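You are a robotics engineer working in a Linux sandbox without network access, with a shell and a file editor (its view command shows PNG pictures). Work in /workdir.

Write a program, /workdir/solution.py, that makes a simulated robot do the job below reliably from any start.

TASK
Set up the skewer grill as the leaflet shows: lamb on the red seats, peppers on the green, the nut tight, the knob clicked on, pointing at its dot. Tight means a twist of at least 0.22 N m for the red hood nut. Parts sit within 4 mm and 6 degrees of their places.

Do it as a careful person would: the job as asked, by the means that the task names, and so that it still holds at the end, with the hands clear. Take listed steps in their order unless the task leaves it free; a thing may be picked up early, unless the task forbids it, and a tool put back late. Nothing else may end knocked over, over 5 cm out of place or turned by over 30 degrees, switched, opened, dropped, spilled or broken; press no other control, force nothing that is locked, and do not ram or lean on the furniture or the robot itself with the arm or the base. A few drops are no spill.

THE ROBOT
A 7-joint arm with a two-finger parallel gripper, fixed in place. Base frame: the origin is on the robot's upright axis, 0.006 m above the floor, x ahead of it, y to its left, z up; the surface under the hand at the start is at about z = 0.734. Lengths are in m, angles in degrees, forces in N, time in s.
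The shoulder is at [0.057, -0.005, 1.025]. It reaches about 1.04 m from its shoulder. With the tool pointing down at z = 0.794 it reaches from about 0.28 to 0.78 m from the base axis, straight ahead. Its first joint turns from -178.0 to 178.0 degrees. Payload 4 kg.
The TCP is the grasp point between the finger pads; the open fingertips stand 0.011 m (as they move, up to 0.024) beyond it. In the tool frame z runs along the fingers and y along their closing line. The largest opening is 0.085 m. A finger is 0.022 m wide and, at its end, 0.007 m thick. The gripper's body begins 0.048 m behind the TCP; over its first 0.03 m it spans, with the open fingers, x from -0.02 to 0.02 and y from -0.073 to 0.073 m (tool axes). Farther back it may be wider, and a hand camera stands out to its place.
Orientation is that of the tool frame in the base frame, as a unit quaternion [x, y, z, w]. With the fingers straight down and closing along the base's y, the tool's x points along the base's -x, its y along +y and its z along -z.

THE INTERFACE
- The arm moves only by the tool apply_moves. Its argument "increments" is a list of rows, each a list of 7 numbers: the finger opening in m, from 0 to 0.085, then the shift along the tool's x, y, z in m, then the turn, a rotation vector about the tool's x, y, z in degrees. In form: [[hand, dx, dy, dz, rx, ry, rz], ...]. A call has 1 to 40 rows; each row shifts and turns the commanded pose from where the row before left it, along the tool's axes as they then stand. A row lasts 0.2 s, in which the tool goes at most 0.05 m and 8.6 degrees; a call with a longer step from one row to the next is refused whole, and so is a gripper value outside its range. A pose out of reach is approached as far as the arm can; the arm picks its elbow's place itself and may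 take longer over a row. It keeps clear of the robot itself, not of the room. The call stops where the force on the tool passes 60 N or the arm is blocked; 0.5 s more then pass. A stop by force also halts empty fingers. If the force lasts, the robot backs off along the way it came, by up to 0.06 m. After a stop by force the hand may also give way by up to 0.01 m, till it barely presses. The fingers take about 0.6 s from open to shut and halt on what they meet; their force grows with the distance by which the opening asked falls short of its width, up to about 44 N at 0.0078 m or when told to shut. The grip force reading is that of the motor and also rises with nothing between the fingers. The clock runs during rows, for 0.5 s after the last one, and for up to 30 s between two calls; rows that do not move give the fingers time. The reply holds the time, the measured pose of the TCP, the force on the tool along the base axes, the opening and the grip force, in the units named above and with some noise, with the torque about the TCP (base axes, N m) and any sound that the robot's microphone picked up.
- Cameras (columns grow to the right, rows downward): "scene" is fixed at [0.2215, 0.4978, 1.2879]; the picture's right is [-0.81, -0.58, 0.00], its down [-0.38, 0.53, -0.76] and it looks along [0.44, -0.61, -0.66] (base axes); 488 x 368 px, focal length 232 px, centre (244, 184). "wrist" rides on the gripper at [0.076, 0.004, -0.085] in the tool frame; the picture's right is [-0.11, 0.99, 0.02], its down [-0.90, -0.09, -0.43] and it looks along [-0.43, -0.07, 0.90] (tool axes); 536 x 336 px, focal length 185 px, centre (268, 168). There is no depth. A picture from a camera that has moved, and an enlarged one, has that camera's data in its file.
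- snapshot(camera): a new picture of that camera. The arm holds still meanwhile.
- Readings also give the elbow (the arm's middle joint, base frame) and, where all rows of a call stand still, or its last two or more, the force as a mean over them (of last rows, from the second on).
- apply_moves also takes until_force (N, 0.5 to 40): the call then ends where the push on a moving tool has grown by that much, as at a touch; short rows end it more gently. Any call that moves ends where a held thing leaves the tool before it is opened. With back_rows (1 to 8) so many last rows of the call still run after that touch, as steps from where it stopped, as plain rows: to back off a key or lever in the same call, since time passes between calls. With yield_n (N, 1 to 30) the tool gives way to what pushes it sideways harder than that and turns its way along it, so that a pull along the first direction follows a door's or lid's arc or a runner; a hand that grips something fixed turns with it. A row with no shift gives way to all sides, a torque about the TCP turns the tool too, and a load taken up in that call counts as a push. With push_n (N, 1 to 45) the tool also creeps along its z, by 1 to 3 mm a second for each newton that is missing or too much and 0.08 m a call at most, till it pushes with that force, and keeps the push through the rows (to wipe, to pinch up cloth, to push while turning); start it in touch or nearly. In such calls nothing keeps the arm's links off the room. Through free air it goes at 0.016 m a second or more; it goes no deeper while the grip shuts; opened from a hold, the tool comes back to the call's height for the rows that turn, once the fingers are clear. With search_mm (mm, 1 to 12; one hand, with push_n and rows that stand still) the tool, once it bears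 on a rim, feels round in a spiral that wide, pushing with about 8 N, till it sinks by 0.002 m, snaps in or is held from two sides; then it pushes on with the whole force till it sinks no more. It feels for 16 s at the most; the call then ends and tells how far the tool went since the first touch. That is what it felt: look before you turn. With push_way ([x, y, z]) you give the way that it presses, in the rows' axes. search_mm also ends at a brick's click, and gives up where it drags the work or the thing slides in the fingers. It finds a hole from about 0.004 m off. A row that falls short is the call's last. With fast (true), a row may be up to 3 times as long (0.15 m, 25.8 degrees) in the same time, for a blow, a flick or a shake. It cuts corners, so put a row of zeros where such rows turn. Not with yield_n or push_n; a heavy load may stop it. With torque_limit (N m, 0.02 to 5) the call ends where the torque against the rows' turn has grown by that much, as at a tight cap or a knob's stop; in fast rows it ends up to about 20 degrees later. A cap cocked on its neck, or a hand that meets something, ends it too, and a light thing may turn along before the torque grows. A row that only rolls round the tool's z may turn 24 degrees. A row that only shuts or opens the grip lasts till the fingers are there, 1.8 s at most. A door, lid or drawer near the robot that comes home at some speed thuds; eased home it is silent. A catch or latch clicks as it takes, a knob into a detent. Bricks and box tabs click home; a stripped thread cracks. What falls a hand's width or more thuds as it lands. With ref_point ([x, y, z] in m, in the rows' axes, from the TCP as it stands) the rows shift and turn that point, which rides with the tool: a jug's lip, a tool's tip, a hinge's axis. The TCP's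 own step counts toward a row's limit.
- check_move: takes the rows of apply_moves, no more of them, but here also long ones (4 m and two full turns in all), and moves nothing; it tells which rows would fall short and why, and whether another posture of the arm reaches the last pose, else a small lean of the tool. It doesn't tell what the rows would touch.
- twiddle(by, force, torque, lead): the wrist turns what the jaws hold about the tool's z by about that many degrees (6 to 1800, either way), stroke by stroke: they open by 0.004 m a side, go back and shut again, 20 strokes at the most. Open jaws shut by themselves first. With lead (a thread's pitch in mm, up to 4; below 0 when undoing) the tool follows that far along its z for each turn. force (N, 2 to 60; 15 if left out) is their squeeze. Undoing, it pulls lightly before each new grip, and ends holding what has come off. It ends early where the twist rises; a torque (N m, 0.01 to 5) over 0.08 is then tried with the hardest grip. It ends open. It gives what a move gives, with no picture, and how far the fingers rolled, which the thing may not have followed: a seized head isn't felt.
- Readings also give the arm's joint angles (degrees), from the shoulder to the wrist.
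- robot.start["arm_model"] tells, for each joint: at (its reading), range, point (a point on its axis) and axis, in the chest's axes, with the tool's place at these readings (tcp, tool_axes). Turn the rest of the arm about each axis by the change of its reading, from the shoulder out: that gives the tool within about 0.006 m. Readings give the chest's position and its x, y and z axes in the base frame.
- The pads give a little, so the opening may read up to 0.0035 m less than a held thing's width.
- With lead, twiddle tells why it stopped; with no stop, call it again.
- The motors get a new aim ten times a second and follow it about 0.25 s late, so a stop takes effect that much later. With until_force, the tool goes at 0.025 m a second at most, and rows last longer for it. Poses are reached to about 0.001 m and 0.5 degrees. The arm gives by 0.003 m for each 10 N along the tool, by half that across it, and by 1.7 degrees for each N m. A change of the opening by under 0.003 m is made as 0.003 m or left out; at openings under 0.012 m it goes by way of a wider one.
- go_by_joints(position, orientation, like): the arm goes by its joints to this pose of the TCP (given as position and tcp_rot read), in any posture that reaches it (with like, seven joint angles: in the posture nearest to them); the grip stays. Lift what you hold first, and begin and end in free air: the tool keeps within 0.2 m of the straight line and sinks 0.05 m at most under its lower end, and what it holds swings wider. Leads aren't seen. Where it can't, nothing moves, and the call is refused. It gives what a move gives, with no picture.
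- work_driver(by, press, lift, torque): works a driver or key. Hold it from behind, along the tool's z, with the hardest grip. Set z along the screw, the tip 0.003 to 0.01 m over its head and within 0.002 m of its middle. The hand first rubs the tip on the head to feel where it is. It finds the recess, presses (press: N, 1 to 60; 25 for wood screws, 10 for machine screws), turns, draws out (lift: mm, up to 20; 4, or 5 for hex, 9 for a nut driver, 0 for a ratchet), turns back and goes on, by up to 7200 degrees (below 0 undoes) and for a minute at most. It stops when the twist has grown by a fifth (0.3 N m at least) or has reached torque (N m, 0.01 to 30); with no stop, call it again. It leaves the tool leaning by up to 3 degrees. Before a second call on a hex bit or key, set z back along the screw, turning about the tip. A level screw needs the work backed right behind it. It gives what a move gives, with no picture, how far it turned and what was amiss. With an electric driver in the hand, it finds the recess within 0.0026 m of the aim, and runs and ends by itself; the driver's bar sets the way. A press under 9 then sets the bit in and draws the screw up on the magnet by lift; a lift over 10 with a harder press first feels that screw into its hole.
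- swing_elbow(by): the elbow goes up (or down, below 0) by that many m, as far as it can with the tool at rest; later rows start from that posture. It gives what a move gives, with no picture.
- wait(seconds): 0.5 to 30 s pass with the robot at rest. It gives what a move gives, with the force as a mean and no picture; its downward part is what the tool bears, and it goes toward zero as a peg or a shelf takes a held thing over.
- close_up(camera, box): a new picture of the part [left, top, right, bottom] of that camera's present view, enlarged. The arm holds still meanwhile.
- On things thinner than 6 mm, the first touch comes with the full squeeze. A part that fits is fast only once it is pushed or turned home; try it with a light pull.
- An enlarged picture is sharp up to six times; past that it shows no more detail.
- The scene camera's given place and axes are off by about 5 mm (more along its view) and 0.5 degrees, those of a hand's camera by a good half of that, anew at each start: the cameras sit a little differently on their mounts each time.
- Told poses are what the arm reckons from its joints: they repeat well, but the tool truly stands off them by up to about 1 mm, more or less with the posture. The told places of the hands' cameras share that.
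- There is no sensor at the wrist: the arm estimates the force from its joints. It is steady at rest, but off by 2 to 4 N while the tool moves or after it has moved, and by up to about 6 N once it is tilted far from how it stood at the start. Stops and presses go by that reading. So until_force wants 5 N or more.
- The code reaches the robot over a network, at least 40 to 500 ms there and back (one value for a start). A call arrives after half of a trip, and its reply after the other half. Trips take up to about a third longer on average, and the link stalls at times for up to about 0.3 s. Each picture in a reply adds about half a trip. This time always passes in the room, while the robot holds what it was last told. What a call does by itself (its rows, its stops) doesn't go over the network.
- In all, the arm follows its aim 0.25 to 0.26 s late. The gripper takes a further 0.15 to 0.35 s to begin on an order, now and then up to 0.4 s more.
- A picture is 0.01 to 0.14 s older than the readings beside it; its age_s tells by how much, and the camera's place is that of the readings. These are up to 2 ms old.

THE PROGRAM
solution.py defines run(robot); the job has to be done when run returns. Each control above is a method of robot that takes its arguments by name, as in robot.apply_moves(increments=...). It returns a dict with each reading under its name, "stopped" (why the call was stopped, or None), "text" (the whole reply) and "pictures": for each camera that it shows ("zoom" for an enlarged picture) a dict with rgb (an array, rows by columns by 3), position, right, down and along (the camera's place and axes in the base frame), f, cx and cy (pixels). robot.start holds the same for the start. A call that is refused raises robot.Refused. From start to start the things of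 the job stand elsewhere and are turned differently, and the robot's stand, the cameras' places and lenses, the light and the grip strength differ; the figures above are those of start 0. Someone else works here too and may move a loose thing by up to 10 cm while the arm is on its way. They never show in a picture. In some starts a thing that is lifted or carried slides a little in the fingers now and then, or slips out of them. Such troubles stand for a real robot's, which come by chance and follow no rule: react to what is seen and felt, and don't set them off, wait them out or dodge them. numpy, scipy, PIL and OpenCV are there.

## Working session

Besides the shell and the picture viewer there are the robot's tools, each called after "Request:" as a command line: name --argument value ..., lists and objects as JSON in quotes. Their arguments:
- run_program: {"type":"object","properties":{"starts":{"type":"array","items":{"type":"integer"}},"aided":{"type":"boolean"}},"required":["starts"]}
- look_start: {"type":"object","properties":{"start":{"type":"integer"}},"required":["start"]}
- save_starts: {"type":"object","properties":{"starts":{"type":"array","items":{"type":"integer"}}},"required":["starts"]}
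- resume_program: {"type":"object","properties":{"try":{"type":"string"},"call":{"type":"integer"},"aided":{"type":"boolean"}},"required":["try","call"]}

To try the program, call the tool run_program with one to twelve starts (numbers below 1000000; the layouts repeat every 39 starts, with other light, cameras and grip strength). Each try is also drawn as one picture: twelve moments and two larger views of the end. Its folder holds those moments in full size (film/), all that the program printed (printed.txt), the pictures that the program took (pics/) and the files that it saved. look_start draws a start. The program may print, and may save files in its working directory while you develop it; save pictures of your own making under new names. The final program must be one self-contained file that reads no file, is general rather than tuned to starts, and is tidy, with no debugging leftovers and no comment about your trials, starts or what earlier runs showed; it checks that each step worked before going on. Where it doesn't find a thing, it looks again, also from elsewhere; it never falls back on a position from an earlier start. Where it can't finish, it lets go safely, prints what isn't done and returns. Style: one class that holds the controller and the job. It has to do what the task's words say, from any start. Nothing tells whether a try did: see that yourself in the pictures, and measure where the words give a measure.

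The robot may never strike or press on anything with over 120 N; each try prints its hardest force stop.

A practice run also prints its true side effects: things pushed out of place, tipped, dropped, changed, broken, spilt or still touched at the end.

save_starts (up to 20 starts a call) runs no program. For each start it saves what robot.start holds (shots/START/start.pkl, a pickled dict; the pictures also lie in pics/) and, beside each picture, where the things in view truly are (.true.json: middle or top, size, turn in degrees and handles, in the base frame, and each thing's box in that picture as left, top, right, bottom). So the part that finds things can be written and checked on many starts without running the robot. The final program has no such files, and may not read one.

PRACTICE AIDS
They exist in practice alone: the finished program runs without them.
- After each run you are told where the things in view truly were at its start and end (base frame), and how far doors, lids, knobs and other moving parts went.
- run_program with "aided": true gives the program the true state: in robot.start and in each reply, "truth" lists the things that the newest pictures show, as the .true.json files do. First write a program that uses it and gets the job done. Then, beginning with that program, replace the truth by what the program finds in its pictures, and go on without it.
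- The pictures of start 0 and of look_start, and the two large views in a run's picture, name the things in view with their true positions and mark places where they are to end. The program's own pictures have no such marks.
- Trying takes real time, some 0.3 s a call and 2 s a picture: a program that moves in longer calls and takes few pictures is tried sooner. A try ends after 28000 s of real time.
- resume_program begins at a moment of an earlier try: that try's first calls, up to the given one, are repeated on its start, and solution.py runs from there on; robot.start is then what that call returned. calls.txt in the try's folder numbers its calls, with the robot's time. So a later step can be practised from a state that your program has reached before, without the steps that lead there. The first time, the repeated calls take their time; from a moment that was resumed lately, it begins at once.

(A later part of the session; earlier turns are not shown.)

```bash
cd /workdir && grep -h -i -E "force on the tool passed|passed 60|60 N" runs/*/log.txt | cut -c1-330; grep -l -i -E "60 N" runs/*/log.txt; ls runs/030_start56 | grep -v -E "^(view|fit|state)"; grep -h -i "hardest" -r runs/*/printed.txt | head
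```

```text
   call 289 apply_moves {'stopped': 'stopped in row 3: the force on the tool passed its limit at 60 N (the readings are from after the stop); the commanded pose is now the measured one', 'stops so far': '1, the hardest at 60 N'} F [0.0, 2.3, 0.7]
   call 290 apply_moves {'stops so far': '1, the hardest at 60 N'} F [-0.2, 2.5, 0.5]
   call 291 apply_moves {'stops so far': '1, the hardest at 60 N'} F [0.9, 1.8, 0.9]
   call 292 wait {'stops so far': '1, the hardest at 60 N'} F [0.6, 1.8, 0.9]
   call 294 go_by_joints {'stops so far': '1, the hardest at 60 N'} F [0.6, 1.8, -1.3]
   call 295 go_by_joints {'stops so far': '1, the hardest at 60 N'} F [-0.3, 0.3, 0.4]
   call 296 apply_moves {'stops so far': '1, the hardest at 60 N'} F [0.4, 0.4, 0.6]
   call 299 apply_moves {'stops so far': '1, the hardest at 60 N'} F [0.6, -1.1, 0.2]
   call 300 apply_moves {'stops so far': '1, the hardest at 60 N'} F [0.5, -2.0, 0.9]
   call 301 apply_moves {'stops so far': '1, the hardest at 60 N'} F [-0.6, -0.9, 1.9]
   call 302 apply_moves {'stops so far': '1, the hardest at 60 N'} F [-0.5, -0.3, 2.0]
   call 303 apply_moves {'stops so far': '1, the hardest at 60 N'} F [-0.2, -0.5, 2.0]
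   call 304 wait {'stops so far': '1, the hardest at 60 N'} F [-0.3, -0.6, 1.9]
   call 307 go_by_joints {'stops so far': '1, the hardest at 60 N'} F [0.8, 0.1, -0.2]
   call 308 go_by_joints {'stops so far': '1, the hardest at 60 N'} F [-0.4, -0.8, 0.2]
   call 309 wait {'stops so far': '1, the hardest at 60 N'} F [-0.7, -1.4, 0.4]
   call 313 apply_moves {'stops so far': '1, the hardest at 60 N'} F [-1.1, -1.7, 2.8]
   call 314 wait {'stops so far': '1, the hardest at 60 N'} F [-0.9, -1.5, 2.8]
   call 315 apply_moves {'stops so far': '1, the hardest at 60 N'} F [-1.1, 1.2, 0.2]
   call 316 apply_moves {'stops so far': '1, the hardest at 60 N'} F [0.9, -1.5, 1.1]
   call 317 apply_moves {'stopped': 'touch', 'stops so far': '1, the hardest at 60 N'} F [0.7, -1.7, 0.8]
   call 318 apply_moves {'stops so far': '1, the hardest at 60 N'} F [0.5, -1.6, 0.9]
   call 319 apply_moves {'stops so far': '1, the hardest at 60 N'} F [0.6, 0.0, -0.5]
   call 320 wait {'stops so far': '1, the hardest at 60 N'} F [0.4, -0.1, -0.8]
   call 323 go_by_joints {'stops so far': '1, the hardest at 60 N'} F [-0.7, -1.4, 2.9]
   call 324 go_by_joints {'stops so far': '1, the hardest at 60 N'} F [0.6, -0.1, 2.7]
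   call 325 apply_moves {'stops so far': '1, the hardest at 60 N'} F [0.1, -0.5, 2.5]
   call 328 apply_moves {'stops so far': '1, the hardest at 60 N'} F [1.1, 0.5, 2.6]
   call 329 apply_moves {'stops so far': '1, the hardest at 60 N'} F [0.0, -1.4, 0.2]
   call 330 apply_moves {'stops so far': '1, the hardest at 60 N'} F [-0.1, -0.2, 3.4]
   call 331 apply_moves {'stops so far': '1, the hardest at 60 N'} F [-0.2, -0.4, 3.7]
   call 332 apply_moves {'stops so far': '1, the hardest at 60 N'} F [-0.4, -1.1, 0.1]
   call 333 wait {'stops so far': '1, the hardest at 60 N'} F [-0.3, -1.2, 0.4]
   call 336 go_by_joints {'stops so far': '1, the hardest at 60 N'} F [1.0, 0.2, -0.3]
   call 337 go_by_joints {'stops so far': '1, the hardest at 60 N'} F [-0.6, -0.7, 0.9]
   call 338 wait {'stops so far': '1, the hardest at 60 N'} F [-0.8, -0.6, 0.9]
   call 341 apply_moves {'stops so far': '1, the hardest at 60 N'} F [1.3, -0.7, -0.4]
   call 342 wait {'stops so far': '1, the hardest at 60 N'} F [1.2, -0.6, -0.4]
   call 345 go_by_joints {'stops so far': '1, the hardest at 60 N'} F [0.1, 0.3, 1.2]
   call 346 wait {'stops so far': '1, the hardest at 60 N'} F [-0.6, 0.1, 0.2]
   call 350 apply_moves {'stops so far': '1, the hardest at 60 N'} F [0.1, -1.6, 0.7]
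   call 351 wait {'stops so far': '1, the hardest at 60 N'} F [0.6, -1.6, 0.9]
   call 352 apply_moves {'stops so far': '1, the hardest at 60 N'} F [1.4, -0.9, 2.1]
   call 353 apply_moves {'stops so far': '1, the hardest at 60 N'} F [-0.5, 0.2, 2.2]
   call 354 apply_moves {'stopped': 'touch', 'stops so far': '1, the hardest at 60 N'} F [-0.4, -0.6, 1.1]
   call 355 apply_moves {'stops so far': '1, the hardest at 60 N'} F [-0.3, -0.8, 0.2]
   call 356 apply_moves {'stops so far': '1, the hardest at 60 N'} F [0.9, 0.0, 0.3]
   call 357 wait {'stops so far': '1, the hardest at 60 N'} F [0.8, -0.1, 0.4]
   call 360 go_by_joints {'stops so far': '1, the hardest at 60 N'} F [-1.2, 1.4, 1.6]
   call 361 go_by_joints {'stops so far': '1, the hardest at 60 N'} F [1.2, 0.6, 0.4]
   call 362 apply_moves {'stops so far': '1, the hardest at 60 N'} F [1.6, 0.8, 0.7]
   call 365 apply_moves {'stops so far': '1, the hardest at 60 N'} F [0.5, -1.6, -0.1]
   call 366 apply_moves {'stops so far': '1, the hardest at 60 N'} F [-0.4, 0.0, 1.5]
   call 367 apply_moves {'stops so far': '1, the hardest at 60 N'} F [0.0, -1.0, 2.1]
   call 368 apply_moves {'stops so far': '1, the hardest at 60 N'} F [-0.7, -0.6, 4.0]
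   call 369 apply_moves {'stops so far': '1, the hardest at 60 N'} F [0.7, -0.1, 0.3]
   call 370 wait {'stops so far': '1, the hardest at 60 N'} F [1.0, -0.1, 0.5]
   call 373 go_by_joints {'stops so far': '1, the hardest at 60 N'} F [-1.4, -0.2, -0.9]
   call 374 go_by_joints {'stops so far': '1, the hardest at 60 N'} F [-1.5, -1.1, 0.6]
   call 375 go_by_joints {'stops so far': '1, the hardest at 60 N'} F [-1.3, 0.0, 0.9]
   call 376 wait {'stops so far': '1, the hardest at 60 N'} F [-1.3, 0.1, 0.7]
   call 379 go_by_joints {'stops so far': '1, the hardest at 60 N'} F [-1.2, 0.8, 0.4]
   call 380 wait {'stops so far': '1, the hardest at 60 N'} F [-1.6, 1.1, -0.5]
   call 384 apply_moves {'stops so far': '1, the hardest at 60 N'} F [-1.0, 1.2, 0.6]
   call 385 wait {'stops so far': '1, the hardest at 60 N'} F [-1.2, 1.3, 0.6]
   call 386 apply_moves {'stops so far': '1, the hardest at 60 N'} F [-1.4, 1.1, -1.2]
   call 387 apply_moves {'stops so far': '1, the hardest at 60 N'} F [0.7, -0.7, -0.1]
   call 388 apply_moves {'stopped': 'touch', 'stops so far': '1, the hardest at 60 N'} F [-0.8, -0.1, 1.8]
   call 389 apply_moves {'stops so far': '1, the hardest at 60 N'} F [-0.8, -0.2, 1.3]
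   call 390 apply_moves {'stops so far': '1, the hardest at 60 N'} F [0.9, 0.1, 0.6]
   call 391 wait {'stops so far': '1, the hardest at 60 N'} F [0.9, -0.4, 0.3]
   call 394 go_by_joints {'stops so far': '1, the hardest at 60 N'} F [-1.0, 1.1, 2.0]
   call 395 go_by_joints {'stops so far': '1, the hardest at 60 N'} F [-1.0, 0.4, 2.4]
   call 396 apply_moves {'stops so far': '1, the hardest at 60 N'} F [-1.1, 0.4, 2.4]
   call 399 apply_moves {'stops so far': '1, the hardest at 60 N'} F [0.4, -0.6, 1.5]
   call 400 apply_moves {'stops so far': '1, the hardest at 60 N'} F [-0.1, 1.1, 1.5]
   call 401 apply_moves {'stops so far': '1, the hardest at 60 N'} F [-0.2, 2.1, 0.6]
   call 402 apply_moves {'stops so far': '1, the hardest at 60 N'} F [-0.6, 2.1, 0.5]
   call 403 apply_moves {'stops so far': '1, the hardest at 60 N'} F [0.6, -2.1, 1.2]
   call 404 wait {'stops so far': '1, the hardest at 60 N'} F [0.8, -2.0, 1.2]
   call 407 go_by_joints {'stops so far': '1, the hardest at 60 N'} F [-0.5, 0.0, 0.7]
   call 408 go_by_joints {'stops so far': '1, the hardest at 60 N'} F [0.5, -0.4, -1.8]
   call 409 go_by_joints {'stops so far': '1, the hardest at 60 N'} F [0.2, -1.4, 1.1]
   call 410 wait {'stops so far': '1, the hardest at 60 N'} F [0.3, -1.1, 1.1]
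   call 413 go_by_joints {'stops so far': '1, the hardest at 60 N'} F [-0.4, 0.4, 1.3]
   call 414 go_by_joints {'stops so far': '1, the hardest at 60 N'} F [-0.1, -1.3, 1.4]
   call 415 wait {'stops so far': '1, the hardest at 60 N'} F [-0.3, -1.1, 1.2]
   call 419 apply_moves {'stops so far': '1, the hardest at 60 N'} F [-1.1, -0.3, 0.1]
   call 420 wait {'stops so far': '1, the hardest at 60 N'} F [-1.0, -0.5, 0.0]
   call 421 apply_moves {'stops so far': '1, the hardest at 60 N'} F [1.1, 0.9, 0.5]
   call 422 apply_moves {'stops so far': '1, the hardest at 60 N'} F [0.2, 0.0, 0.8]
   call 423 apply_moves {'stopped': 'touch', 'stops so far': '1, the hardest at 60 N'} F [1.3, -1.2, 1.6]
   call 424 apply_moves {'stops so far': '1, the hardest at 60 N'} F [0.9, -1.2, 1.0]
   call 425 apply_moves {'stops so far': '1, the hardest at 60 N'} F [0.5, -1.6, -0.3]
   call 426 wait {'stops so far': '1, the hardest at 60 N'} F [0.3, -1.4, -0.2]
   call 429 go_by_joints {'stops so far': '1, the hardest at 60 N'} F [0.5, 0.8, 1.6]
   call 430 apply_moves {'stops so far': '1, the hardest at 60 N'} F [0.9, 0.2, 1.8]
   call 433 apply_moves {'stops so far': '1, the hardest at 60 N'} F [0.5, -0.6, 0.9]
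   call 434 apply_moves {'stops so far': '1, the hardest at 60 N'} F [-0.4, -0.8, 2.4]
   call 435 apply_moves {'stops so far': '1, the hardest at 60 N'} F [-0.6, 0.2, -0.8]
   call 436 apply_moves {'stops so far': '1, the hardest at 60 N'} F [-0.8, -0.6, 0.8]
   call 437 apply_moves {'stops so far': '1, the hardest at 60 N'} F [-2.4, 0.5, -0.4]
   call 438 wait {'stops so far': '1, the hardest at 60 N'} F [-2.3, 0.1, -0.7]
   call 441 go_by_joints {'stops so far': '1, the hardest at 60 N'} F [-0.2, -1.0, 0.2]
   call 442 go_by_joints {'stops so far': '1, the hardest at 60 N'} F [-0.5, 0.6, 0.5]
   call 443 go_by_joints {'stops so far': '1, the hardest at 60 N'} F [-0.2, -0.3, -1.2]
   call 444 go_by_joints {'stops so far': '1, the hardest at 60 N'} F [0.2, 2.4, 1.0]
   call 445 wait {'stops so far': '1, the hardest at 60 N'} F [0.3, 2.5, 1.1]
   call 448 go_by_joints {'stops so far': '1, the hardest at 60 N'} F [-1.9, 1.4, 0.2]
   call 449 go_by_joints {'stops so far': '1, the hardest at 60 N'} F [-2.8, 0.4, 0.1]
   call 450 go_by_joints {'stops so far': '1, the hardest at 60 N'} F [-0.5, 0.0, -0.9]
   call 451 wait {'stops so far': '1, the hardest at 60 N'} F [-0.5, 0.2, -0.7]
   call 455 apply_moves {'stops so far': '1, the hardest at 60 N'} F [-1.0, 0.6, 0.4]
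   call 456 wait {'stops so far': '1, the hardest at 60 N'} F [-1.0, 0.7, 0.4]
   call 457 apply_moves {'stops so far': '1, the hardest at 60 N'} F [-1.6, -0.2, 0.6]
   call 458 apply_moves {'stops so far': '1, the hardest at 60 N'} F [-0.6, 1.7, 0.1]
   call 459 apply_moves {'stopped': 'touch', 'stops so far': '1, the hardest at 60 N'} F [-0.4, 2.3, 1.5]
   call 460 apply_moves {'stops so far': '1, the hardest at 60 N'} F [-0.3, 2.4, 0.8]
   call 461 apply_moves {'stops so far': '1, the hardest at 60 N'} F [-0.7, 1.8, 0.2]
   call 462 wait {'stops so far': '1, the hardest at 60 N'} F [-0.7, 1.9, 0.4]
   call 465 go_by_joints {'stops so far': '1, the hardest at 60 N'} F [-0.4, 3.4, 0.5]
   call 466 go_by_joints {'stops so far': '1, the hardest at 60 N'} F [-0.5, 1.6, 0.9]
   call 467 apply_moves {'stops so far': '1, the hardest at 60 N'} F [-0.7, 0.8, -0.1]
   call 472 apply_moves {'stops so far': '1, the hardest at 60 N'} F [-2.0, 1.0, 1.8]
   call 473 apply_moves {'stops so far': '1, the hardest at 60 N'} F [-1.0, 1.9, 0.7]
   call 474 apply_moves {'stops so far': '1, the hardest at 60 N'} F [-2.0, 0.4, 0.9]
   call 475 apply_moves {'stops so far': '1, the hardest at 60 N'} F [-1.8, 0.1, 1.2]
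   call 476 apply_moves {'stops so far': '1, the hardest at 60 N'} F [-1.0, 0.6, -0.8]
   call 477 wait {'stops so far': '1, the hardest at 60 N'} F [-1.1, 0.7, -0.6]
   call 480 go_by_joints {'stops so far': '1, the hardest at 60 N'} F [0.7, -0.8, -0.2]
   call 481 go_by_joints {'stops so far': '1, the hardest at 60 N'} F [-0.4, -1.3, 2.5]
   call 482 wait {'stops so far': '1, the hardest at 60 N'} F [-0.1, -1.5, 2.5]
   call 485 go_by_joints {'stops so far': '1, the hardest at 60 N'} F [0.4, -0.9, -0.1]
   call 486 wait {'stops so far': '1, the hardest at 60 N'} F [0.2, -1.1, -0.2]
   call 490 apply_moves {'stops so far': '1, the hardest at 60 N'} F [-1.7, -2.0, 0.2]
   call 491 wait {'stops so far': '1, the hardest at 60 N'} F [-1.5, -1.8, 0.0]
   call 492 apply_moves {'stops so far': '1, the hardest at 60 N'} F [-0.1, -1.2, -0.8]
   call 493 apply_moves {'stops so far': '1, the hardest at 60 N'} F [-0.9, -0.4, 0.1]
   call 494 apply_moves {'stopped': 'touch', 'stops so far': '1, the hardest at 60 N'} F [0.6, -0.1, 1.2]
   call 495 apply_moves {'stops so far': '1, the hardest at 60 N'} F [0.8, -0.3, 0.4]
   call 496 apply_moves {'stops so far': '1, the hardest at 60 N'} F [-0.7, -0.4, 0.1]
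   call 497 wait {'stops so far': '1, the hardest at 60 N'} F [-0.7, 0.1, 0.3]
   call 500 go_by_joints {'stops so far': '1, the hardest at 60 N'} F [-1.0, 1.4, 1.4]
   call 501 apply_moves {'stops so far': '1, the hardest at 60 N'} F [-1.1, 1.4, 1.2]
   call 506 go_by_joints {'stops so far': '1, the hardest at 60 N'} F [-1.5, 0.4, 0.0]
   call 507 go_by_joints {'stops so far': '1, the hardest at 60 N'} F [0.9, 0.1, -0.4]
   call 508 wait {'stops so far': '1, the hardest at 60 N'} F [1.0, 0.2, -0.3]
   call 513 go_by_joints {'stops so far': '1, the hardest at 60 N'} F [-0.8, 0.2, -0.1]
   call 514 wait {'stops so far': '1, the hardest at 60 N'} F [-0.7, 0.2, 0.1]
   call 519 go_by_joints {'stops so far': '1, the hardest at 60 N'} F [-0.8, 1.8, 0.9]
   call 520 wait {'stops so far': '1, the hardest at 60 N'} F [-0.8, 1.3, 0.8]
   call 525 go_by_joints {'stops so far': '1, the hardest at 60 N'} F [-0.1, -0.7, -0.7]
   call 526 wait {'stops so far': '1, the hardest at 60 N'} F [0.0, -0.6, -0.6]
   call 531 go_by_joints {'stops so far': '1, the hardest at 60 N'} F [0.3, 1.3, 0.4]
   call 532 go_by_joints {'stops so far': '1, the hardest at 60 N'} F [0.1, 2.1, 0.4]
   call 533 wait {'stops so far': '1, the hardest at 60 N'} F [0.0, 2.2, 0.6]
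   call 538 go_by_joints {'stops so far': '1, the hardest at 60 N'} F [-1.0, 2.9, 1.4]
   call 539 wait {'stops so far': '1, the hardest at 60 N'} F [-0.9, 3.0, 1.3]
   call 544 go_by_joints {'stops so far': '1, the hardest at 60 N'} F [-1.7, 2.5, 0.8]
   call 545 wait {'stops so far': '1, the hardest at 60 N'} F [-1.9, 2.5, 0.8]
   call 550 go_by_joints {'stops so far': '1, the hardest at 60 N'} F [0.1, 0.6, -0.1]
   call 551 apply_moves {'stops so far': '1, the hardest at 60 N'} F [-0.4, 0.7, -0.1]
   call 554 apply_moves {'stops so far': '1, the hardest at 60 N'} F [-0.2, 0.1, 2.8]
   call 555 apply_moves {'stops so far': '1, the hardest at 60 N'} F [-1.1, 1.3, 0.0]
   call 556 apply_moves {'stops so far': '1, the hardest at 60 N'} F [-1.3, 0.4, 0.6]
   call 557 apply_moves {'stops so far': '1, the hardest at 60 N'} F [-1.5, 0.9, 1.0]
   call 558 apply_moves {'stops so far': '1, the hardest at 60 N'} F [0.5, 0.1, -2.2]
   call 559 wait {'stops so far': '1, the hardest at 60 N'} F [0.7, -0.3, -1.9]
   call 562 go_by_joints {'stops so far': '1, the hardest at 60 N'} F [2.1, 0.5, -1.2]
   call 563 go_by_joints {'stops so far': '1, the hardest at 60 N'} F [-2.0, 0.4, -1.3]
   call 564 go_by_joints {'stops so far': '1, the hardest at 60 N'} F [-1.6, 1.0, 0.6]
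   call 565 wait {'stops so far': '1, the hardest at 60 N'} F [-1.5, 1.0, 0.7]
   call 568 go_by_joints {'stops so far': '1, the hardest at 60 N'} F [0.8, -0.6, -1.7]
   call 569 go_by_joints {'stops so far': '1, the hardest at 60 N'} F [-1.1, 0.7, 0.3]
< truncated lines 175-1045 >
...call 916 apply_moves {'stops so far': '1, the hardest at 60 N'} F [-1.9, -3.1, 2.4]
   call 917 go_by_joints {'stops so far': '1, the hardest at 60 N'} F [-2.0, -0.1, 4.0]
   call 918 wait {'stops so far': '1, the hardest at 60 N'} F [-2.7, -0.6, 3.9]
   call 921 apply_moves {'stops so far': '1, the hardest at 60 N'} F [-2.9, 0.2, 6.3]
   call 922 wait {'stops so far': '1, the hardest at 60 N'} F [-3.2, 0.2, 6.9]
   call 923 apply_moves {'stopped': 'touch', 'stops so far': '1, the hardest at 60 N'} F [-3.4, 0.9, 4.8]
   call 924 apply_moves {'stopped': 'stopped in row 6: it sank and bears again, or is held from two sides; the commanded pose is now the measured one', 'the tool went since the first touch': [-0.0007, -0.0015, -0.0003], 'stops so far': '1, the hardest at 60 N'} F [-1.6, -0.1, 2.8]
   call 925 apply_moves {'stopped': 'touch', 'stops so far': '1, the hardest at 60 N'} F [-2.0, 0.2, 3.2]
   call 926 apply_moves {'stops so far': '1, the hardest at 60 N'} F [-3.7, -1.3, 1.6]
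   call 927 go_by_joints {'stops so far': '1, the hardest at 60 N'} F [-2.7, -1.5, 1.5]
   call 928 wait {'stops so far': '1, the hardest at 60 N'} F [-2.7, -1.4, 1.4]
   call 931 apply_moves {'stops so far': '1, the hardest at 60 N'} F [-3.8, -1.6, 5.5]
   call 932 wait {'stops so far': '1, the hardest at 60 N'} F [-3.7, -1.6, 5.5]
   call 933 apply_moves {'stopped': 'touch', 'stops so far': '1, the hardest at 60 N'} F [-3.1, -1.4, 3.5]
   call 934 apply_moves {'the tool went since the first touch': [0.0, 0.0012, -0.0003], 'stops so far': '1, the hardest at 60 N'} F [-3.8, 0.7, 12.5]
   call 935 apply_moves {'stopped': 'touch', 'stops so far': '1, the hardest at 60 N'} F [-2.0, 0.3, 3.5]
   call 936 apply_moves {'stops so far': '1, the hardest at 60 N'} F [-2.5, -0.8, 2.8]
   call 937 go_by_joints {'stops so far': '1, the hardest at 60 N'} F [-1.0, -0.6, 1.4]
   call 938 go_by_joints {'stops so far': '1, the hardest at 60 N'} F [-1.7, -2.7, 1.3]
   call 939 apply_moves {'stops so far': '1, the hardest at 60 N'} F [-2.5, -1.9, 2.6]
   call 940 apply_moves {'stopped': 'touch', 'stops so far': '1, the hardest at 60 N'} F [-3.0, -1.7, 4.4]
   call 941 apply_moves {'stops so far': '1, the hardest at 60 N'} F [-2.8, -1.5, 3.7]
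   call 942 apply_moves {'stops so far': '1, the hardest at 60 N'} F [-2.0, -1.0, 3.6]
   call 943 wait {'stops so far': '1, the hardest at 60 N'} F [-2.1, -0.8, 3.7]
   call 944 go_by_joints {'stops so far': '1, the hardest at 60 N'} F [-1.1, -2.6, 2.9]
   call 945 wait {'stops so far': '1, the hardest at 60 N'} F [-1.2, -2.7, 2.8]
   call 950 go_by_joints {'stops so far': '1, the hardest at 60 N'} F [-1.9, -2.1, 2.2]
   call 951 wait {'stops so far': '1, the hardest at 60 N'} F [-1.9, -2.1, 2.1]
   call 956 go_by_joints {'stops so far': '1, the hardest at 60 N'} F [-2.7, -3.2, 4.4]
   call 957 wait {'stops so far': '1, the hardest at 60 N'} F [-3.0, -2.9, 4.1]
   call 962 go_by_joints {'stops so far': '1, the hardest at 60 N'} F [-2.9, -0.3, 1.8]
   call 963 wait {'stops so far': '1, the hardest at 60 N'} F [-2.9, -0.2, 1.9]
   call 968 go_by_joints {'stops so far': '1, the hardest at 60 N'} F [-2.2, -2.2, 2.3]
   call 969 wait {'stops so far': '1, the hardest at 60 N'} F [-2.2, -2.4, 2.4]
   call 974 go_by_joints {'stops so far': '1, the hardest at 60 N'} F [-1.7, 0.4, 3.0]
   call 975 wait {'stops so far': '1, the hardest at 60 N'} F [-1.7, 0.4, 3.0]
   call 980 go_by_joints {'stops so far': '1, the hardest at 60 N'} F [-2.7, -2.0, 2.1]
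   call 981 wait {'stops so far': '1, the hardest at 60 N'} F [-2.8, -2.0, 2.1]
   call 986 go_by_joints {'stops so far': '1, the hardest at 60 N'} F [-1.3, -0.3, 1.7]
   call 987 wait {'stops so far': '1, the hardest at 60 N'} F [-1.3, -0.3, 1.7]
   call 992 go_by_joints {'stops so far': '1, the hardest at 60 N'} F [-1.5, -1.0, 2.7]
   call 993 go_by_joints {'stops so far': '1, the hardest at 60 N'} F [-2.8, -1.4, 1.2]
   call 994 wait {'stops so far': '1, the hardest at 60 N'} F [-3.0, -1.5, 1.3]
   call 999 go_by_joints {'stops so far': '1, the hardest at 60 N'} F [-1.5, -1.4, 3.9]
   call 1000 wait {'stops so far': '1, the hardest at 60 N'} F [-1.4, -1.4, 3.9]
   call 1005 go_by_joints {'stops so far': '1, the hardest at 60 N'} F [-3.3, -0.3, 3.1]
   call 1006 wait {'stops so far': '1, the hardest at 60 N'} F [-3.3, -0.3, 3.0]
   call 1011 go_by_joints {'stops so far': '1, the hardest at 60 N'} F [-0.8, -1.3, 0.6]
   call 1012 wait {'stops so far': '1, the hardest at 60 N'} F [-1.2, -0.8, 0.5]
   call 1017 go_by_joints {'stops so far': '1, the hardest at 60 N'} F [-2.0, -1.8, 2.4]
   call 1018 go_by_joints {'stops so far': '1, the hardest at 60 N'} F [-3.4, -1.2, 3.0]
   call 1019 apply_moves {'stops so far': '1, the hardest at 60 N'} F [-3.2, -1.2, 3.1]
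   call 1024 apply_moves {'stops so far': '1, the hardest at 60 N'} F [-1.2, -0.9, 2.8]
   call 1025 apply_moves {'stops so far': '1, the hardest at 60 N'} F [-2.6, -1.4, 3.8]
   call 1026 apply_moves {'stops so far': '1, the hardest at 60 N'} F [-2.7, -3.1, 2.2]
   call 1027 apply_moves {'stops so far': '1, the hardest at 60 N'} F [-2.8, -3.1, 2.6]
   call 1028 apply_moves {'stops so far': '1, the hardest at 60 N'} F [-3.7, -0.4, 4.3]
   call 1029 wait {'stops so far': '1, the hardest at 60 N'} F [-3.6, -0.4, 4.4]
   call 1031 go_by_joints {'stops so far': '1, the hardest at 60 N'} F [-2.6, -0.9, 5.0]
   call 1032 go_by_joints {'stops so far': '1, the hardest at 60 N'} F [-1.9, -2.9, 2.9]
   call 1033 wait {'stops so far': '1, the hardest at 60 N'} F [-1.4, -3.3, 2.5]
   call 1036 apply_moves {'stops so far': '1, the hardest at 60 N'} F [-1.3, -0.5, 1.5]
   call 1037 wait {'stops so far': '1, the hardest at 60 N'} F [-1.2, -0.5, 1.5]
   call 1038 apply_moves {'stops so far': '1, the hardest at 60 N'} F [-3.2, -1.1, 5.5]
   call 1039 apply_moves {'stopped': 'touch', 'stops so far': '1, the hardest at 60 N'} F [-2.5, -0.5, 1.9]
   call 1040 apply_moves {'stops so far': '1, the hardest at 60 N'} F [-2.3, -0.4, 1.4]
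   call 1041 apply_moves {'stops so far': '1, the hardest at 60 N'} F [-2.4, -2.1, 2.8]
   call 1042 wait {'stops so far': '1, the hardest at 60 N'} F [-2.5, -1.8, 2.7]
   call 1044 go_by_joints {'stops so far': '1, the hardest at 60 N'} F [-3.4, -0.5, 3.4]
   call 1045 apply_moves {'stops so far': '1, the hardest at 60 N'} F [-3.4, -0.5, 3.3]
   call 1048 apply_moves {'stops so far': '1, the hardest at 60 N'} F [-1.7, -3.0, 3.4]
   call 1049 apply_moves {'stops so far': '1, the hardest at 60 N'} F [-4.0, -1.7, 2.8]
   call 1050 apply_moves {'stops so far': '1, the hardest at 60 N'} F [-2.0, -1.1, 1.9]
   call 1051 apply_moves {'stops so far': '1, the hardest at 60 N'} F [-2.0, -0.8, 1.9]
   call 1052 apply_moves {'stops so far': '1, the hardest at 60 N'} F [2.1, -1.8, 3.7]
   call 1053 apply_moves {'stops so far': '1, the hardest at 60 N'} F [-2.4, -1.2, 1.9]
   call 1054 apply_moves {'stops so far': '1, the hardest at 60 N'} F [-2.0, -0.1, 4.0]
   call 1055 apply_moves {'stops so far': '1, the hardest at 60 N'} F [2.2, 0.9, 5.4]
   call 1056 apply_moves {'stops so far': '1, the hardest at 60 N'} F [3.4, -3.1, 4.7]
   call 1057 apply_moves {'stops so far': '1, the hardest at 60 N'} F [-0.8, 1.0, 1.9]
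   call 1058 apply_moves {'stops so far': '1, the hardest at 60 N'} F [-0.4, -1.2, 2.6]
   call 1059 apply_moves {'stops so far': '1, the hardest at 60 N'} F [1.4, -0.9, 3.4]
   call 1060 apply_moves {'stops so far': '1, the hardest at 60 N'} F [0.4, -4.6, 5.2]
   call 1061 apply_moves {'stops so far': '1, the hardest at 60 N'} F [-1.1, -1.4, 2.5]
   call 1062 apply_moves {'stops so far': '1, the hardest at 60 N'} F [-1.8, -2.4, 3.1]
   call 1063 apply_moves {'stops so far': '1, the hardest at 60 N'} F [-1.9, -2.3, 3.0]
   call 1064 apply_moves {'stops so far': '1, the hardest at 60 N'} F [-4.7, -0.8, 3.6]
   call 1065 apply_moves {'stops so far': '1, the hardest at 60 N'} F [-4.4, -0.4, 1.5]
   call 1066 apply_moves {'stops so far': '1, the hardest at 60 N'} F [-2.1, -0.9, 1.5]
   call 1067 apply_moves {'stops so far': '1, the hardest at 60 N'} F [0.7, 0.6, 3.0]
   call 1068 apply_moves {'stops so far': '1, the hardest at 60 N'} F [-4.6, -8.5, 6.5]
   call 1069 apply_moves {'stops so far': '1, the hardest at 60 N'} F [-3.2, -1.5, 0.8]
   call 1070 apply_moves {'stops so far': '1, the hardest at 60 N'} F [-1.1, -1.9, 2.6]
   call 1071 apply_moves {'stops so far': '1, the hardest at 60 N'} F [2.0, -0.6, 5.4]
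   call 1072 apply_moves {'stops so far': '1, the hardest at 60 N'} F [-2.4, -5.5, 6.4]
   call 1073 apply_moves {'stops so far': '1, the hardest at 60 N'} F [-3.6, 0.5, 2.4]
   call 1074 apply_moves {'stops so far': '1, the hardest at 60 N'} F [-1.3, -1.8, 2.6]
   call 1075 apply_moves {'stops so far': '1, the hardest at 60 N'} F [-2.6, -1.9, 6.0]
   call 1076 go_by_joints {'stops so far': '1, the hardest at 60 N'} F [-1.9, -2.5, 2.0]
   call 1077 wait {'stops so far': '1, the hardest at 60 N'} F [-1.9, -2.5, 2.0]
   call 1082 go_by_joints {'stops so far': '1, the hardest at 60 N'} F [-2.2, -0.7, 1.4]
   call 1083 wait {'stops so far': '1, the hardest at 60 N'} F [-2.4, -0.7, 1.4]
   call 1088 go_by_joints {'stops so far': '1, the hardest at 60 N'} F [-3.3, -1.9, 2.2]
   call 1089 wait {'stops so far': '1, the hardest at 60 N'} F [-3.3, -1.9, 2.3]
   call 1094 go_by_joints {'stops so far': '1, the hardest at 60 N'} F [-3.2, -2.5, 1.6]
   call 1095 wait {'stops so far': '1, the hardest at 60 N'} F [-3.3, -2.5, 1.5]
   call 1100 go_by_joints {'stops so far': '1, the hardest at 60 N'} F [-3.8, -2.6, 1.2]
   call 1101 wait {'stops so far': '1, the hardest at 60 N'} F [-3.7, -2.6, 1.2]
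   call 1106 go_by_joints {'stops so far': '1, the hardest at 60 N'} F [-1.9, -1.9, 2.0]
   call 1107 wait {'stops so far': '1, the hardest at 60 N'} F [-1.9, -2.1, 2.0]
   call 1112 go_by_joints {'stops so far': '1, the hardest at 60 N'} F [-3.9, -0.4, 2.3]
   call 1113 wait {'stops so far': '1, the hardest at 60 N'} F [-4.0, -0.4, 2.3]
   call 1118 go_by_joints {'stops so far': '1, the hardest at 60 N'} F [-1.6, -0.5, 3.3]
   call 1119 wait {'stops so far': '1, the hardest at 60 N'} F [-1.6, -0.5, 2.9]
   call 1124 go_by_joints {'stops so far': '1, the hardest at 60 N'} F [-2.6, -2.7, 1.2]
   call 1125 wait {'stops so far': '1, the hardest at 60 N'} F [-2.8, -2.8, 1.4]
   call 1130 go_by_joints {'stops so far': '1, the hardest at 60 N'} F [-1.5, -1.9, 1.9]
   call 1131 wait {'stops so far': '1, the hardest at 60 N'} F [-1.5, -1.9, 1.9]
   call 1136 go_by_joints {'stops so far': '1, the hardest at 60 N'} F [-2.7, -1.7, 1.9]
   call 1137 wait {'stops so far': '1, the hardest at 60 N'} F [-3.4, -1.9, 1.6]
   call 1142 go_by_joints {'stops so far': '1, the hardest at 60 N'} F [-3.5, -0.8, 1.6]
   call 1143 wait {'stops so far': '1, the hardest at 60 N'} F [-3.5, -0.8, 1.6]
   call 1148 go_by_joints {'stops so far': '1, the hardest at 60 N'} F [-0.8, -1.3, 0.7]
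   call 1149 wait {'stops so far': '1, the hardest at 60 N'} F [-0.8, -1.3, 0.7]
   call 1154 go_by_joints {'stops so far': '1, the hardest at 60 N'} F [-1.8, -4.0, 1.9]
   call 1155 wait {'stops so far': '1, the hardest at 60 N'} F [-1.8, -3.8, 1.8]
   call 1160 go_by_joints {'stops so far': '1, the hardest at 60 N'} F [-3.0, -3.9, 3.7]
   call 1161 wait {'stops so far': '1, the hardest at 60 N'} F [-3.1, -3.9, 3.6]
   call 1166 go_by_joints {'stops so far': '1, the hardest at 60 N'} F [-1.5, -0.8, 3.0]
   call 1167 wait {'stops so far': '1, the hardest at 60 N'} F [-1.6, -0.9, 2.9]
   call 1172 go_by_joints {'stops so far': '1, the hardest at 60 N'} F [-0.8, -0.1, 2.3]
   call 1173 wait {'stops so far': '1, the hardest at 60 N'} F [-0.8, 0.0, 2.2]
   call 1178 go_by_joints {'stops so far': '1, the hardest at 60 N'} F [-1.5, -1.5, 3.1]
   call 1179 wait {'stops so far': '1, the hardest at 60 N'} F [-1.4, -1.5, 3.1]
   call 1184 go_by_joints {'stops so far': '1, the hardest at 60 N'} F [-1.3, -1.8, 4.4]
   call 1185 wait {'stops so far': '1, the hardest at 60 N'} F [-1.5, -1.9, 4.4]
   call 1190 go_by_joints {'stops so far': '1, the hardest at 60 N'} F [-0.1, -2.2, 2.5]
   call 1191 wait {'stops so far': '1, the hardest at 60 N'} F [0.0, -2.2, 2.5]
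   call 1196 go_by_joints {'stops so far': '1, the hardest at 60 N'} F [-1.7, -1.7, 2.7]
   call 1197 wait {'stops so far': '1, the hardest at 60 N'} F [-1.8, -1.7, 2.6]
   call 1202 go_by_joints {'stops so far': '1, the hardest at 60 N'} F [-0.9, -1.7, 2.8]
   call 1203 wait {'stops so far': '1, the hardest at 60 N'} F [-1.1, -1.6, 2.7]
   call 1208 go_by_joints {'stops so far': '1, the hardest at 60 N'} F [-2.2, -1.3, 0.6]
   call 1209 wait {'stops so far': '1, the hardest at 60 N'} F [-2.1, -1.3, 0.6]
   call 1214 go_by_joints {'stops so far': '1, the hardest at 60 N'} F [-2.4, -1.9, 1.2]
   call 1215 wait {'stops so far': '1, the hardest at 60 N'} F [-2.3, -1.8, 1.0]
   call 1220 go_by_joints {'stops so far': '1, the hardest at 60 N'} F [-5.0, -1.6, 0.5]
   call 1221 wait {'stops so far': '1, the hardest at 60 N'} F [-5.1, -1.8, 1.1]
   call 1226 go_by_joints {'stops so far': '1, the hardest at 60 N'} F [-3.4, -1.3, 3.0]
   call 1227 wait {'stops so far': '1, the hardest at 60 N'} F [-3.4, -1.3, 2.7]
   call 1232 go_by_joints {'stops so far': '1, the hardest at 60 N'} F [-3.9, -1.5, 1.4]
   call 1233 apply_moves {'stops so far': '1, the hardest at 60 N'} F [-3.9, -1.5, 1.3]
   call 1236 apply_moves {'stops so far': '1, the hardest at 60 N'} F [-2.3, -3.4, 2.8]
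   call 1237 apply_moves {'stops so far': '1, the hardest at 60 N'} F [-3.7, -1.0, 2.7]
   call 1238 apply_moves {'stops so far': '1, the hardest at 60 N'} F [-2.6, -0.7, 2.3]
   call 1239 apply_moves {'stops so far': '1, the hardest at 60 N'} F [-3.7, -2.1, 6.0]
   call 1240 apply_moves {'stops so far': '1, the hardest at 60 N'} F [-2.4, -0.9, 1.5]
   call 1241 apply_moves {'stops so far': '1, the hardest at 60 N'} F [-2.5, -1.5, -0.5]
   call 1242 go_by_joints {'stops so far': '1, the hardest at 60 N'} F [-3.1, -1.1, 2.1]
   call 1243 wait {'stops so far': '1, the hardest at 60 N'} F [-3.1, -1.1, 2.2]
   call 1248 go_by_joints {'stops so far': '1, the hardest at 60 N'} F [-2.6, -2.2, 3.0]
   call 1249 wait {'stops so far': '1, the hardest at 60 N'} F [-2.5, -2.3, 3.0]
   call 1254 go_by_joints {'stops so far': '1, the hardest at 60 N'} F [-2.5, -2.2, 1.3]
   call 1255 wait {'stops so far': '1, the hardest at 60 N'} F [-2.5, -2.0, 1.4]
   call 1260 go_by_joints {'stops so far': '1, the hardest at 60 N'} F [-1.9, -1.8, 1.7]
   call 1261 wait {'stops so far': '1, the hardest at 60 N'} F [-1.9, -1.8, 1.7]
   call 1266 go_by_joints {'stops so far': '1, the hardest at 60 N'} F [-2.6, -1.3, 3.7]
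   call 1267 wait {'stops so far': '1, the hardest at 60 N'} F [-2.8, -1.4, 3.7]
runs/021_start17/log.txt
runs/024_start64/log.txt
runs/030_start56/log.txt
calls.txt
film
film.png
log.txt
pics
printed.txt
solution.py
texts.txt
```

```bash
cd /workdir && sed -n '150,400p' src/40_fit.py; cat src/45_search.py | sed -n '1,365p'
```

```text
# ---------------------------------------------------------------- finding things

def middle_of(part):
    return in_room(part, part.kind.middle)


def placed(kind, middle, axes, scale):
    return thing(kind, middle - scale * axes @ kind.middle, axes, scale)


def pivoted(part, height, **traits):
    """A part that fits will turn about the point of its axis at this height."""
    return changed(part, kind=changed(part.kind, middle=height * Z, **traits))


def best_of(parts):
    return max(parts, key=lambda part: part.score)


def hull_balls(part):
    """Balls that fill a part."""
    rows = []
    for radius, low, high in np.array(part.kind.hull) * MM:
        size = min(radius, (high - low) / 2)
        outs = direction(np.linspace(0, 360, int(9 * (radius - size) / size) + 1, endpoint=False))
        rows += [ball_row(out + (low + size) * Z, out + (high - size) * Z, size) for out in outs * (radius - size)]
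    balls = np.unique(np.vstack(rows).round(6), axis=0)
    return np.column_stack([in_room(part, balls[:, :3]), balls[:, 3] * part.scale])


def solids_of(part):
    size = MM * part.scale
    return ([cylinder(part.origin, part.axes[:, 2], *np.multiply(row, size)) for row in part.kind.hull]
            + [box(in_room(part, np.add(low, high) * MM / 2), part.axes, np.subtract(high, low) * size / 2)
               for low, high in part.kind.blocks])


def within(view, points, border=0):
    pixels = project(view, points)[0]
    return np.all((pixels > border) & (pixels < np.array(view.free.shape[::-1]) - border), -1)


def distinct(scores, places, apart, count):
    """Indices of the best-scored places that lie apart from each other."""
    left, chosen = np.argsort(-scores), []
    while len(left) and len(chosen) < count:
        chosen.append(left[0])
        left = left[norm(places[left] - places[left[0]]) > apart]
    return np.array(chosen, int)


def thinned_outlines(views, part, others=(), most=80):
    """For each view, some outline points (from the part's middle) and their doubled normals."""
    outlines = []
    for view in views:
        points, _, normals, _ = trace(view, part)
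        keep = np.flatnonzero(unhidden(view, in_room(part, points), others))
        keep = keep[np.linspace(0, len(keep) - 1, most * len(keep) // max(len(points), 1)).astype(int)]
        outlines.append((view, (points[keep] - part.kind.middle) * part.scale, doubled(normals[keep]) / most))
    return outlines


def outline_scores(outlines, middles, axes, blur):
    """For each pose, how well outlines lie on the edges, these blurred by so many mm."""
    total = count = np.zeros(len(middles))
    for view, points, normals in outlines:
        pixels = project(view, middles[:, None] + points @ transposed(axes))[0]
        field = soft_edges(view, blur * MM * pixels_per_metre(view, middles[0]), pixels)
        total = total + np.einsum('ijk,jk->i', field, normals)
        count = count + sample(view.free, pixels) @ norm(normals)
    return total / (count + 0.4)


def paint_scores(views, kind, scale, middles, axes):
    """For each pose, the share of a kind's coloured spots that the pictures bear out."""
    points = middles[:, None] + scale * (kind.paint[:, :3] - kind.middle) @ transposed(axes)
    total, count = np.zeros((2, len(middles)))
    for view in views if len(kind.paint) else ():
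        seen = np.flatnonzero(within(view, middles, -100))
        column, row = np.clip(np.rint(project(view, points[seen])[0]).astype(int).T, 0,
                              np.reshape(view.free.shape[::-1], (2, 1, 1)) - 1)
        facing = kind.paint[:, 3:6] @ apply(transposed(axes[seen]), unit(view.eye - middles[seen])).T
        weights = ramp(facing, -0.3, 0) * view.free[row, column]
        total[seen] += np.sum(weights * view.colours[row, column, kind.paint[:, 6:].astype(int)], 0)
        count[seen] += weights.sum(0)
    return total / 255 / (count + 0.15 * len(kind.paint) + 0.01)


def stride(kind, spread):
    """How far (mm) the largest of these shifts and turns moves a kind's outline."""
    return max(spread[:3].max(), np.radians(spread[3:].max()) * kind.size / MM)


def climb(kind, merit, middles, axes, spread, rounds, basis=np.eye(3)):
    """Poses bettered by random steps; each round keeps so many and steps by that share of 'spread'."""
    random = np.random.default_rng(0)
    scores = merit(middles, axes, 1)
    for count, share in rounds:
        pointers = np.hstack([axes[..., 2], axes[..., 0] * (not kind.round)]) * kind.size
        best = distinct(scores, np.hstack([middles, pointers]), 1.5 * share * stride(kind, spread) * MM, count)
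        steps = random.normal(size=(len(best), 1000 // len(best), 6)) * spread * share
        steps[:, 0] = 0
        middles = (middles[best, None] + steps[..., :3] @ basis.T * MM).reshape(-1, 3)
        turns, axis = steps[..., 3:] @ basis.T, axes[best, None, :, 2] * kind.round
        axes = (rotation(turns - axis * dot(turns, axis)[..., None]) @ axes[best, None]).reshape(-1, 3, 3)
        scores = merit(middles, axes, share)
    best = scores.argmax()
    return middles[best], axes[best], scores[best]


def leeway(kind, shift):
    """Shifts (mm) and turns that move a kind's outline by about 'shift', as far as it is free to."""
    return np.repeat([shift, np.degrees(shift * MM / kind.size)], 3) * kind.freedom


def refine(views, part, others=(), spread=None, basis=np.eye(3)):
    """A part fitted to the pictures, by shifts (mm) and turns of about 'spread' along the basis."""
    if not views:
        return changed(part, score=0.0)
    kind, scale = part.kind, part.scale
    spread = leeway(kind, 3) if spread is None else np.array(spread)
    outlines = thinned_outlines(views, part, others, 120)

    def merit(middles, axes, share):
        strayed = np.hstack([(middles - middle_of(part)) @ basis / MM, rotation_vector(axes @ part.axes.T) @ basis])
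        return (outline_scores(outlines, middles, axes, 0.7 * max(stride(kind, spread) * share, 1))
                + 0.5 * paint_scores(views, kind, scale, middles, axes) - 0.003 * norm(strayed / (spread + 0.01)) ** 2)

    def posed(value):
        return placed(kind, middle + basis @ value[:3] * MM, rotation(basis @ value[3:]) @ axes, scale)

    middle, axes, _ = climb(kind, merit, middle_of(part)[None], part.axes[None], spread,
                            ((1, 1), (10, 0.7), (8, 0.5), (5, 0.35), (3, 0.2)), basis)
    value = np.zeros(6)
    for reach in (1.5, 1, 1):
        value = solve(edge_targets(views, posed(value), reach * MM, others),
                      lambda trial, view, points: project(view, in_room(posed(trial), points))[0],
                      np.maximum(spread / 10, 1e-3), value)
    return changed(posed(value), score=edge_score(views, posed(value), others))


def by_colour(views, kind, scale, middles, table, tries=12000):
    """The pose above the table, near one of the likely middles, that best bears out a kind's colours."""
    def merit(middles, axes, _):
        lowest = np.min(middles[:, 2:] + axes[:, 2] @ ends.T, 1)
        return paint_scores(views, kind, scale, middles, axes) - 20 * np.maximum(table - lowest, 0)

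    ends = scale * (np.vstack([kind.paint[:, :3], np.zeros(3)]) - kind.middle)
    random = np.random.default_rng(0)
    axes = frame(random.normal(size=(tries, 3)) * random.choice([0.1, 9, 9], (tries, 1)) * kind.freedom[3] + Z)
    middle, axes, score = climb(kind, merit, random.choice(middles, tries), axes @ about(Z, random.uniform(0, 360, tries)),
                                leeway(kind, max(4, 80 * kind.size)),
                                ((100, 1), (60, 1), (40, 0.8), (25, 0.7), (15, 0.5), (10, 0.4), (5, 0.3), (3, 0.2)))
    return changed(placed(kind, middle, axes, scale), score=score)


def blob_scores(views, points, colours, size):
    """How much each point looks like the middle of a patch of these colours and this size."""
    total = count = 0
    for view in views:
        mask, width = view.colours[..., colours].max(-1) * view.free / np.float32(255), size * view.f / view.distance
        blobs = cv2.GaussianBlur(mask, (0, 0), 0.2 * width) - 0.6 * cv2.blur(mask, (int(2.5 * width),) * 2)
        pixels = project(view, points)[0]
        total, count = total + sample(blobs, pixels), count + sample(view.free, pixels)
    return total / (count + 0.7)


def covered(view, parts):
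    """A view in which the pixels of some parts tell nothing of colours any more."""
    mask, colours = np.zeros(view.free.shape, np.uint8), view.colours.copy()
    for part in parts:
        for radius, low, high in part.kind.hull:
            rims = np.vstack([radius * direction(turns(18)) + z * Z for z in (low, high)])
            cv2.fillConvexPoly(mask, cv2.convexHull(np.int32(np.rint(project(view, in_room(part, rims * MM))[0]))), 1)
    colours[mask > 0] = 64
    return changed(view, colours=colours)


def by_edges(views, kind, scale, spots, poses, step, count, plane=(X, Y)):
    """The likeliest poses of a kind, searched in steps (mm) over squares whose middles are 'spots'."""
    shifts = np.column_stack(grid(*[(np.arange(SQUARE) - (SQUARE - 1) / 2) * step * MM] * 2)) @ np.array(plane)
    found = []
    for spot, (axes, offset) in itertools.product(spots, poses):
        middles, showing = spot + offset + shifts, best_views(views, spot + offset)
        outlines = thinned_outlines(showing, placed(kind, spot + offset, axes, scale))
        scores = (outline_scores(outlines, middles, axes, 0.6 * step)
                  + 0.5 * paint_scores(showing, kind, scale, middles, np.tile(axes, (len(middles), 1, 1))))
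        found += [changed(placed(kind, middles[i], axes, scale), score=scores[i])
                  for i in distinct(scores, shifts, 0.03, 3)]
    return [found[i] for i in distinct(np.array([part.score for part in found]),
                                       np.array([middle_of(part) for part in found]), 0.02, count)]


def best_views(views, point, count=4):
    showing = [view for view in views if sample(view.free, project(view, point)[0]) > 0.5]
    return sorted(showing, key=lambda view: norm(view.eye - point))[:count]


def spread_over(centre, radius, step, heights=0):
    """Points of a grid over a disc, at heights above it."""
    along = np.arange(-(radius // step), radius // step + 1) * step
    points = np.column_stack(grid(along, along, heights))
    return centre + points[norm(points[:, :2]) <= radius]


def clash(part, other):
    """How deep two things reach into each other, thin rods aside."""
    balls = hull_balls(part)
    balls = balls[balls[:, 3] > 4 * MM]
    return max(np.max(balls[:, 3] - distance_to(solid, balls[:, :3])) for solid in solids_of(other))


def chosen(parts, known, count, least):
    """The best-scored parts, upright ones rather, that stand clear of each other and of the known things."""
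    kept = []
    for part in sorted(parts, key=lambda part: -part.score * (7 + part.axes[2, 2] * (part.kind not in SKEWERS))):
        if part.score > least and len(kept) < count and all(clash(part, other) < 12 * MM for other in known + kept):
            kept.append(part)
    return kept


def likely_middles(views, kind, centre, radius, known):
    """Free places whose colours suit a kind, their scores, and the views without the known things."""
    points = spread_over(centre, radius, 0.008, np.arange(0.012, 0.02 + kind.middle[2] * 1.1, 0.008))
    views = [covered(view, [other for other in known if len(other.kind.paint)]) for view in views]
    scores = blob_scores(views, points, kind.colours, 0.03)
    points, scores = points[scores > 0.25], scores[scores > 0.25]
    free = np.all([distance_to(solid, points) > 3 * MM for other in known for solid in solids_of(other)], 0)
    return points[free], scores[free], views


def paint_score(views, part):
    return paint_scores(views, part.kind, part.scale, middle_of(part)[None], part.axes[None])[0]


def skewer_candidates(views, kind, scale, centre, radius, known, count):
    found = []
    for _ in range(count + 4):
        sure = chosen(found, known, count, kind.sure)
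        if len(sure) == count:
            break
        middles, _, masked = likely_middles(views, kind, centre, radius, known + found)
        if not len(middles):
            break
        rough = by_colour(masked, kind, scale, middles, centre[2])
        showing = best_views(views, middle_of(rough))
        part = best_of(refine(showing, rough, known + sure, leeway(kind, shift)) for shift in (2, 3, 5))
        found.append(changed(part, score=part.score * ramp(paint_score(views, part), 0.25, 0.5)))
    return found


def candidates(views, kind, scale, centre, radius, known, count):
    """What may be things of a kind on a disc of the table; the search ends once 'count' of them are sure."""
    if kind in SKEWERS:
        return skewer_candidates(views, kind, scale, centre, radius, known, count)
    spots = spread_over(centre, radius + SQUARE * kind.step * MM / 2, SQUARE * kind.step * MM)
    if len(kind.paint):
        middles, scores, _ = likely_middles(views, kind, centre, radius, known)
        spots = middles[distinct(scores, middles, 0.018, 14)] * (X + Y) + centre * Z
    found = []
    for lean, height, azimuths, spins in kind.rests:
        sure = chosen(found, known, count, kind.sure)
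        if len(sure) == count:
            break
        poses = [(about(Z, azimuth) @ about(Y, lean) @ about(Z, spin), (height + under) * MM * scale * Z)
                 for azimuth, spin, under in itertools.product(azimuths, spins, (5,) if lean else (0, 10))]
        for part in by_edges(views, kind, scale, spots, poses, kind.step, count + 12):
            showing = best_views(views, middle_of(part))
            if (all(clash(part, other) < 14 * MM for other in known + sure)
                    and sum(trace(view, part, known)[3].mean() for view in showing) > 1.2):
                part = refine(showing, refine(showing, part, known, leeway(kind, 4)), known)
                tint = max(paint_score([view], part) for view in showing) if len(kind.paint) else 1
                found.append(changed(part, score=part.score * ramp(tint, 0, 0.78)))
    return found


def find_grill(views, centre, radius, scale):
    """The likeliest pose of the grill by its coloured seats and dark control box."""
    points = spread_over(centre, radius, 0.01, GRILL.middle[2])
    spots = points[distinct(blob_scores(views, points, [RED_OR_GREEN], 0.3), points, 0.09, 6)]
    rough = best_of(by_colour(views, GRILL, scale, spread_over(spot, 0.06, 0.003), -np.inf) for spot in spots)
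    axes = about(Z, turns(6)) @ rough.axes
    scores = paint_scores(views, GRILL, scale, np.tile(middle_of(rough), (6, 1)), axes)
    return changed(rough, axes=axes[scores.argmax()], score=scores.max())


def calibrate(sightings, grill):
    """The errors of camera and joints, and the grill, from pairs of a view and the grill as fitted to it alone."""
    def posed(value):
        return thing(GRILL, grill.origin + value[13:16] * MM, about(Z, value[16]) @ grill.axes, grill.scale + value[17])

    targets = [edge_targets([view], seen, MM, ())[0] for view, seen in sightings]
    spread = np.array([3] * 3 + [0.3] * 3 + [0.1] * 7 + [30] * 3 + [10, 0.1]) / 3
    value = np.zeros(18)
    for slack in (100, 10, 3, 1, 1):
        value = solve([changed(target, span=target.span * slack) for target in targets],
                      lambda trial, view, points: project(corrected(view, trial[:13]), in_room(posed(trial), points))[0],
                      spread * slack, value)
    return value[:13], posed(value)


def find_board(views, centre, scale):
    points = spread_over(centre, 0.5, 0.01)
    spot = points[blob_scores(views, points, [WOOD], 0.28).argmax()]
    poses = [(axes, BOARD.middle * Z * scale) for axes in about(Z, turns(90))]
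    showing = best_views(views, spot, 6)
    return best_of(refine(showing, refine(showing, part, (), leeway(BOARD, 6)))
                   for part in by_edges(views, BOARD, scale, [spot], poses, 9, 5))


def find_leaflet(views, centre):
    leaning = about(Z, np.arange(-48, 49, 6)) @ about(Y, LEAFLET.lean)
    rough = by_edges(views, LEAFLET, 1.0, spread_over(centre + 0.25 * X, 0.25, 0.16),
                     [(axes, axes @ LEAFLET.middle) for axes in leaning], 8, 6)
    return best_of(refine(views, part, (), leeway(LEAFLET, 8)) for part in rough)


def find_table(views, leaflet):
    poses = [(axes, np.zeros(3)) for axes in about(Z, azimuth_of(leaflet.axes[:, 0]) + np.arange(-20, 20.1, 0.7))]
    return best_of(refine(views, part, (), leeway(TABLE, 8))
                   for part in by_edges(views, TABLE, 1.0, [leaflet.origin], poses, 9, 4))



def point_scores(view, skewer, points, axes):
    """For each pose of a skewer, how well a picture shows its rod tapering to an end at the point."""
    lines = ((0.6, 0.3), (2.3, 5.4), 0.6), ((2.5, 7), (2.5, 14), 0.4), ((2.5, -5), (2.5, 2), -0.3)
    across = unit(np.cross(axes[..., 2], view.eye - points))
    total = 0
    for (start, end, weight), side in itertools.product(lines, (-1, 1)):
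        plane = np.stack([side * across, axes[..., 2]], 1) * MM * skewer.scale
        pixels = project(view, points[:, None] + np.linspace(start, end, 6) @ plane)[0]
        field = sample(view.edges, pixels)
        power = np.maximum(-dot(field, doubled(unit(pixels[:, -1:] - pixels[:, :1]))) - 0.8 * norm(field), 0) * 5
        total = total + weight / 2 * np.mean(np.sqrt(power) / (np.sqrt(power) + 2), 1)
    past_the_food = ramp(angle_between(axes[..., 2], unit(view.eye - points)), 17, 20)
    return total * past_the_food


def swung(skewer, turn):
    """The point and axes of a held skewer after turns about its grip."""
    pivot, axes = skewer.grip.height * Z, turn @ skewer.axes
    return in_room(skewer, pivot) - skewer.scale * axes @ pivot, axes


def sight_swing(views, skewer):
    """A held skewer as it has roughly swung in the fingers.

    Every foreshortened pose lies on the colours of the food; they fall off just past the true one.
    """
    pitches = np.arange(50, -75, -1)
    points, axes = swung(skewer, about(Y, pitches))
    colours = paint_scores(views, skewer.kind, skewer.scale, points + skewer.scale * axes @ skewer.kind.middle, axes)
    best = ndimage.gaussian_filter1d(np.maximum.accumulate(colours), 4, order=1).argmax()
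    return changed(skewer, origin=points[best], axes=axes[best]) if abs(pitches[best]) > 6 else skewer


def sight_point(views, skewer):
    """A held skewer, turned about its handle until its point is where the pictures show it."""
    skewer = sight_swing(views, skewer)
    pitch, roll = grid(np.arange(-14, 14, 0.2), np.arange(-3, 3, 0.1))
    points, axes = swung(skewer, about(Y, pitch) @ about(np.cross(Y, skewer.axes[:, 2]), roll))
    scores = np.mean([point_scores(view, skewer, points, axes) for view in views], 0)
    best = np.argmax(scores - 0.03 * np.log1p(pitch ** 2 / 4 + roll ** 2))
```

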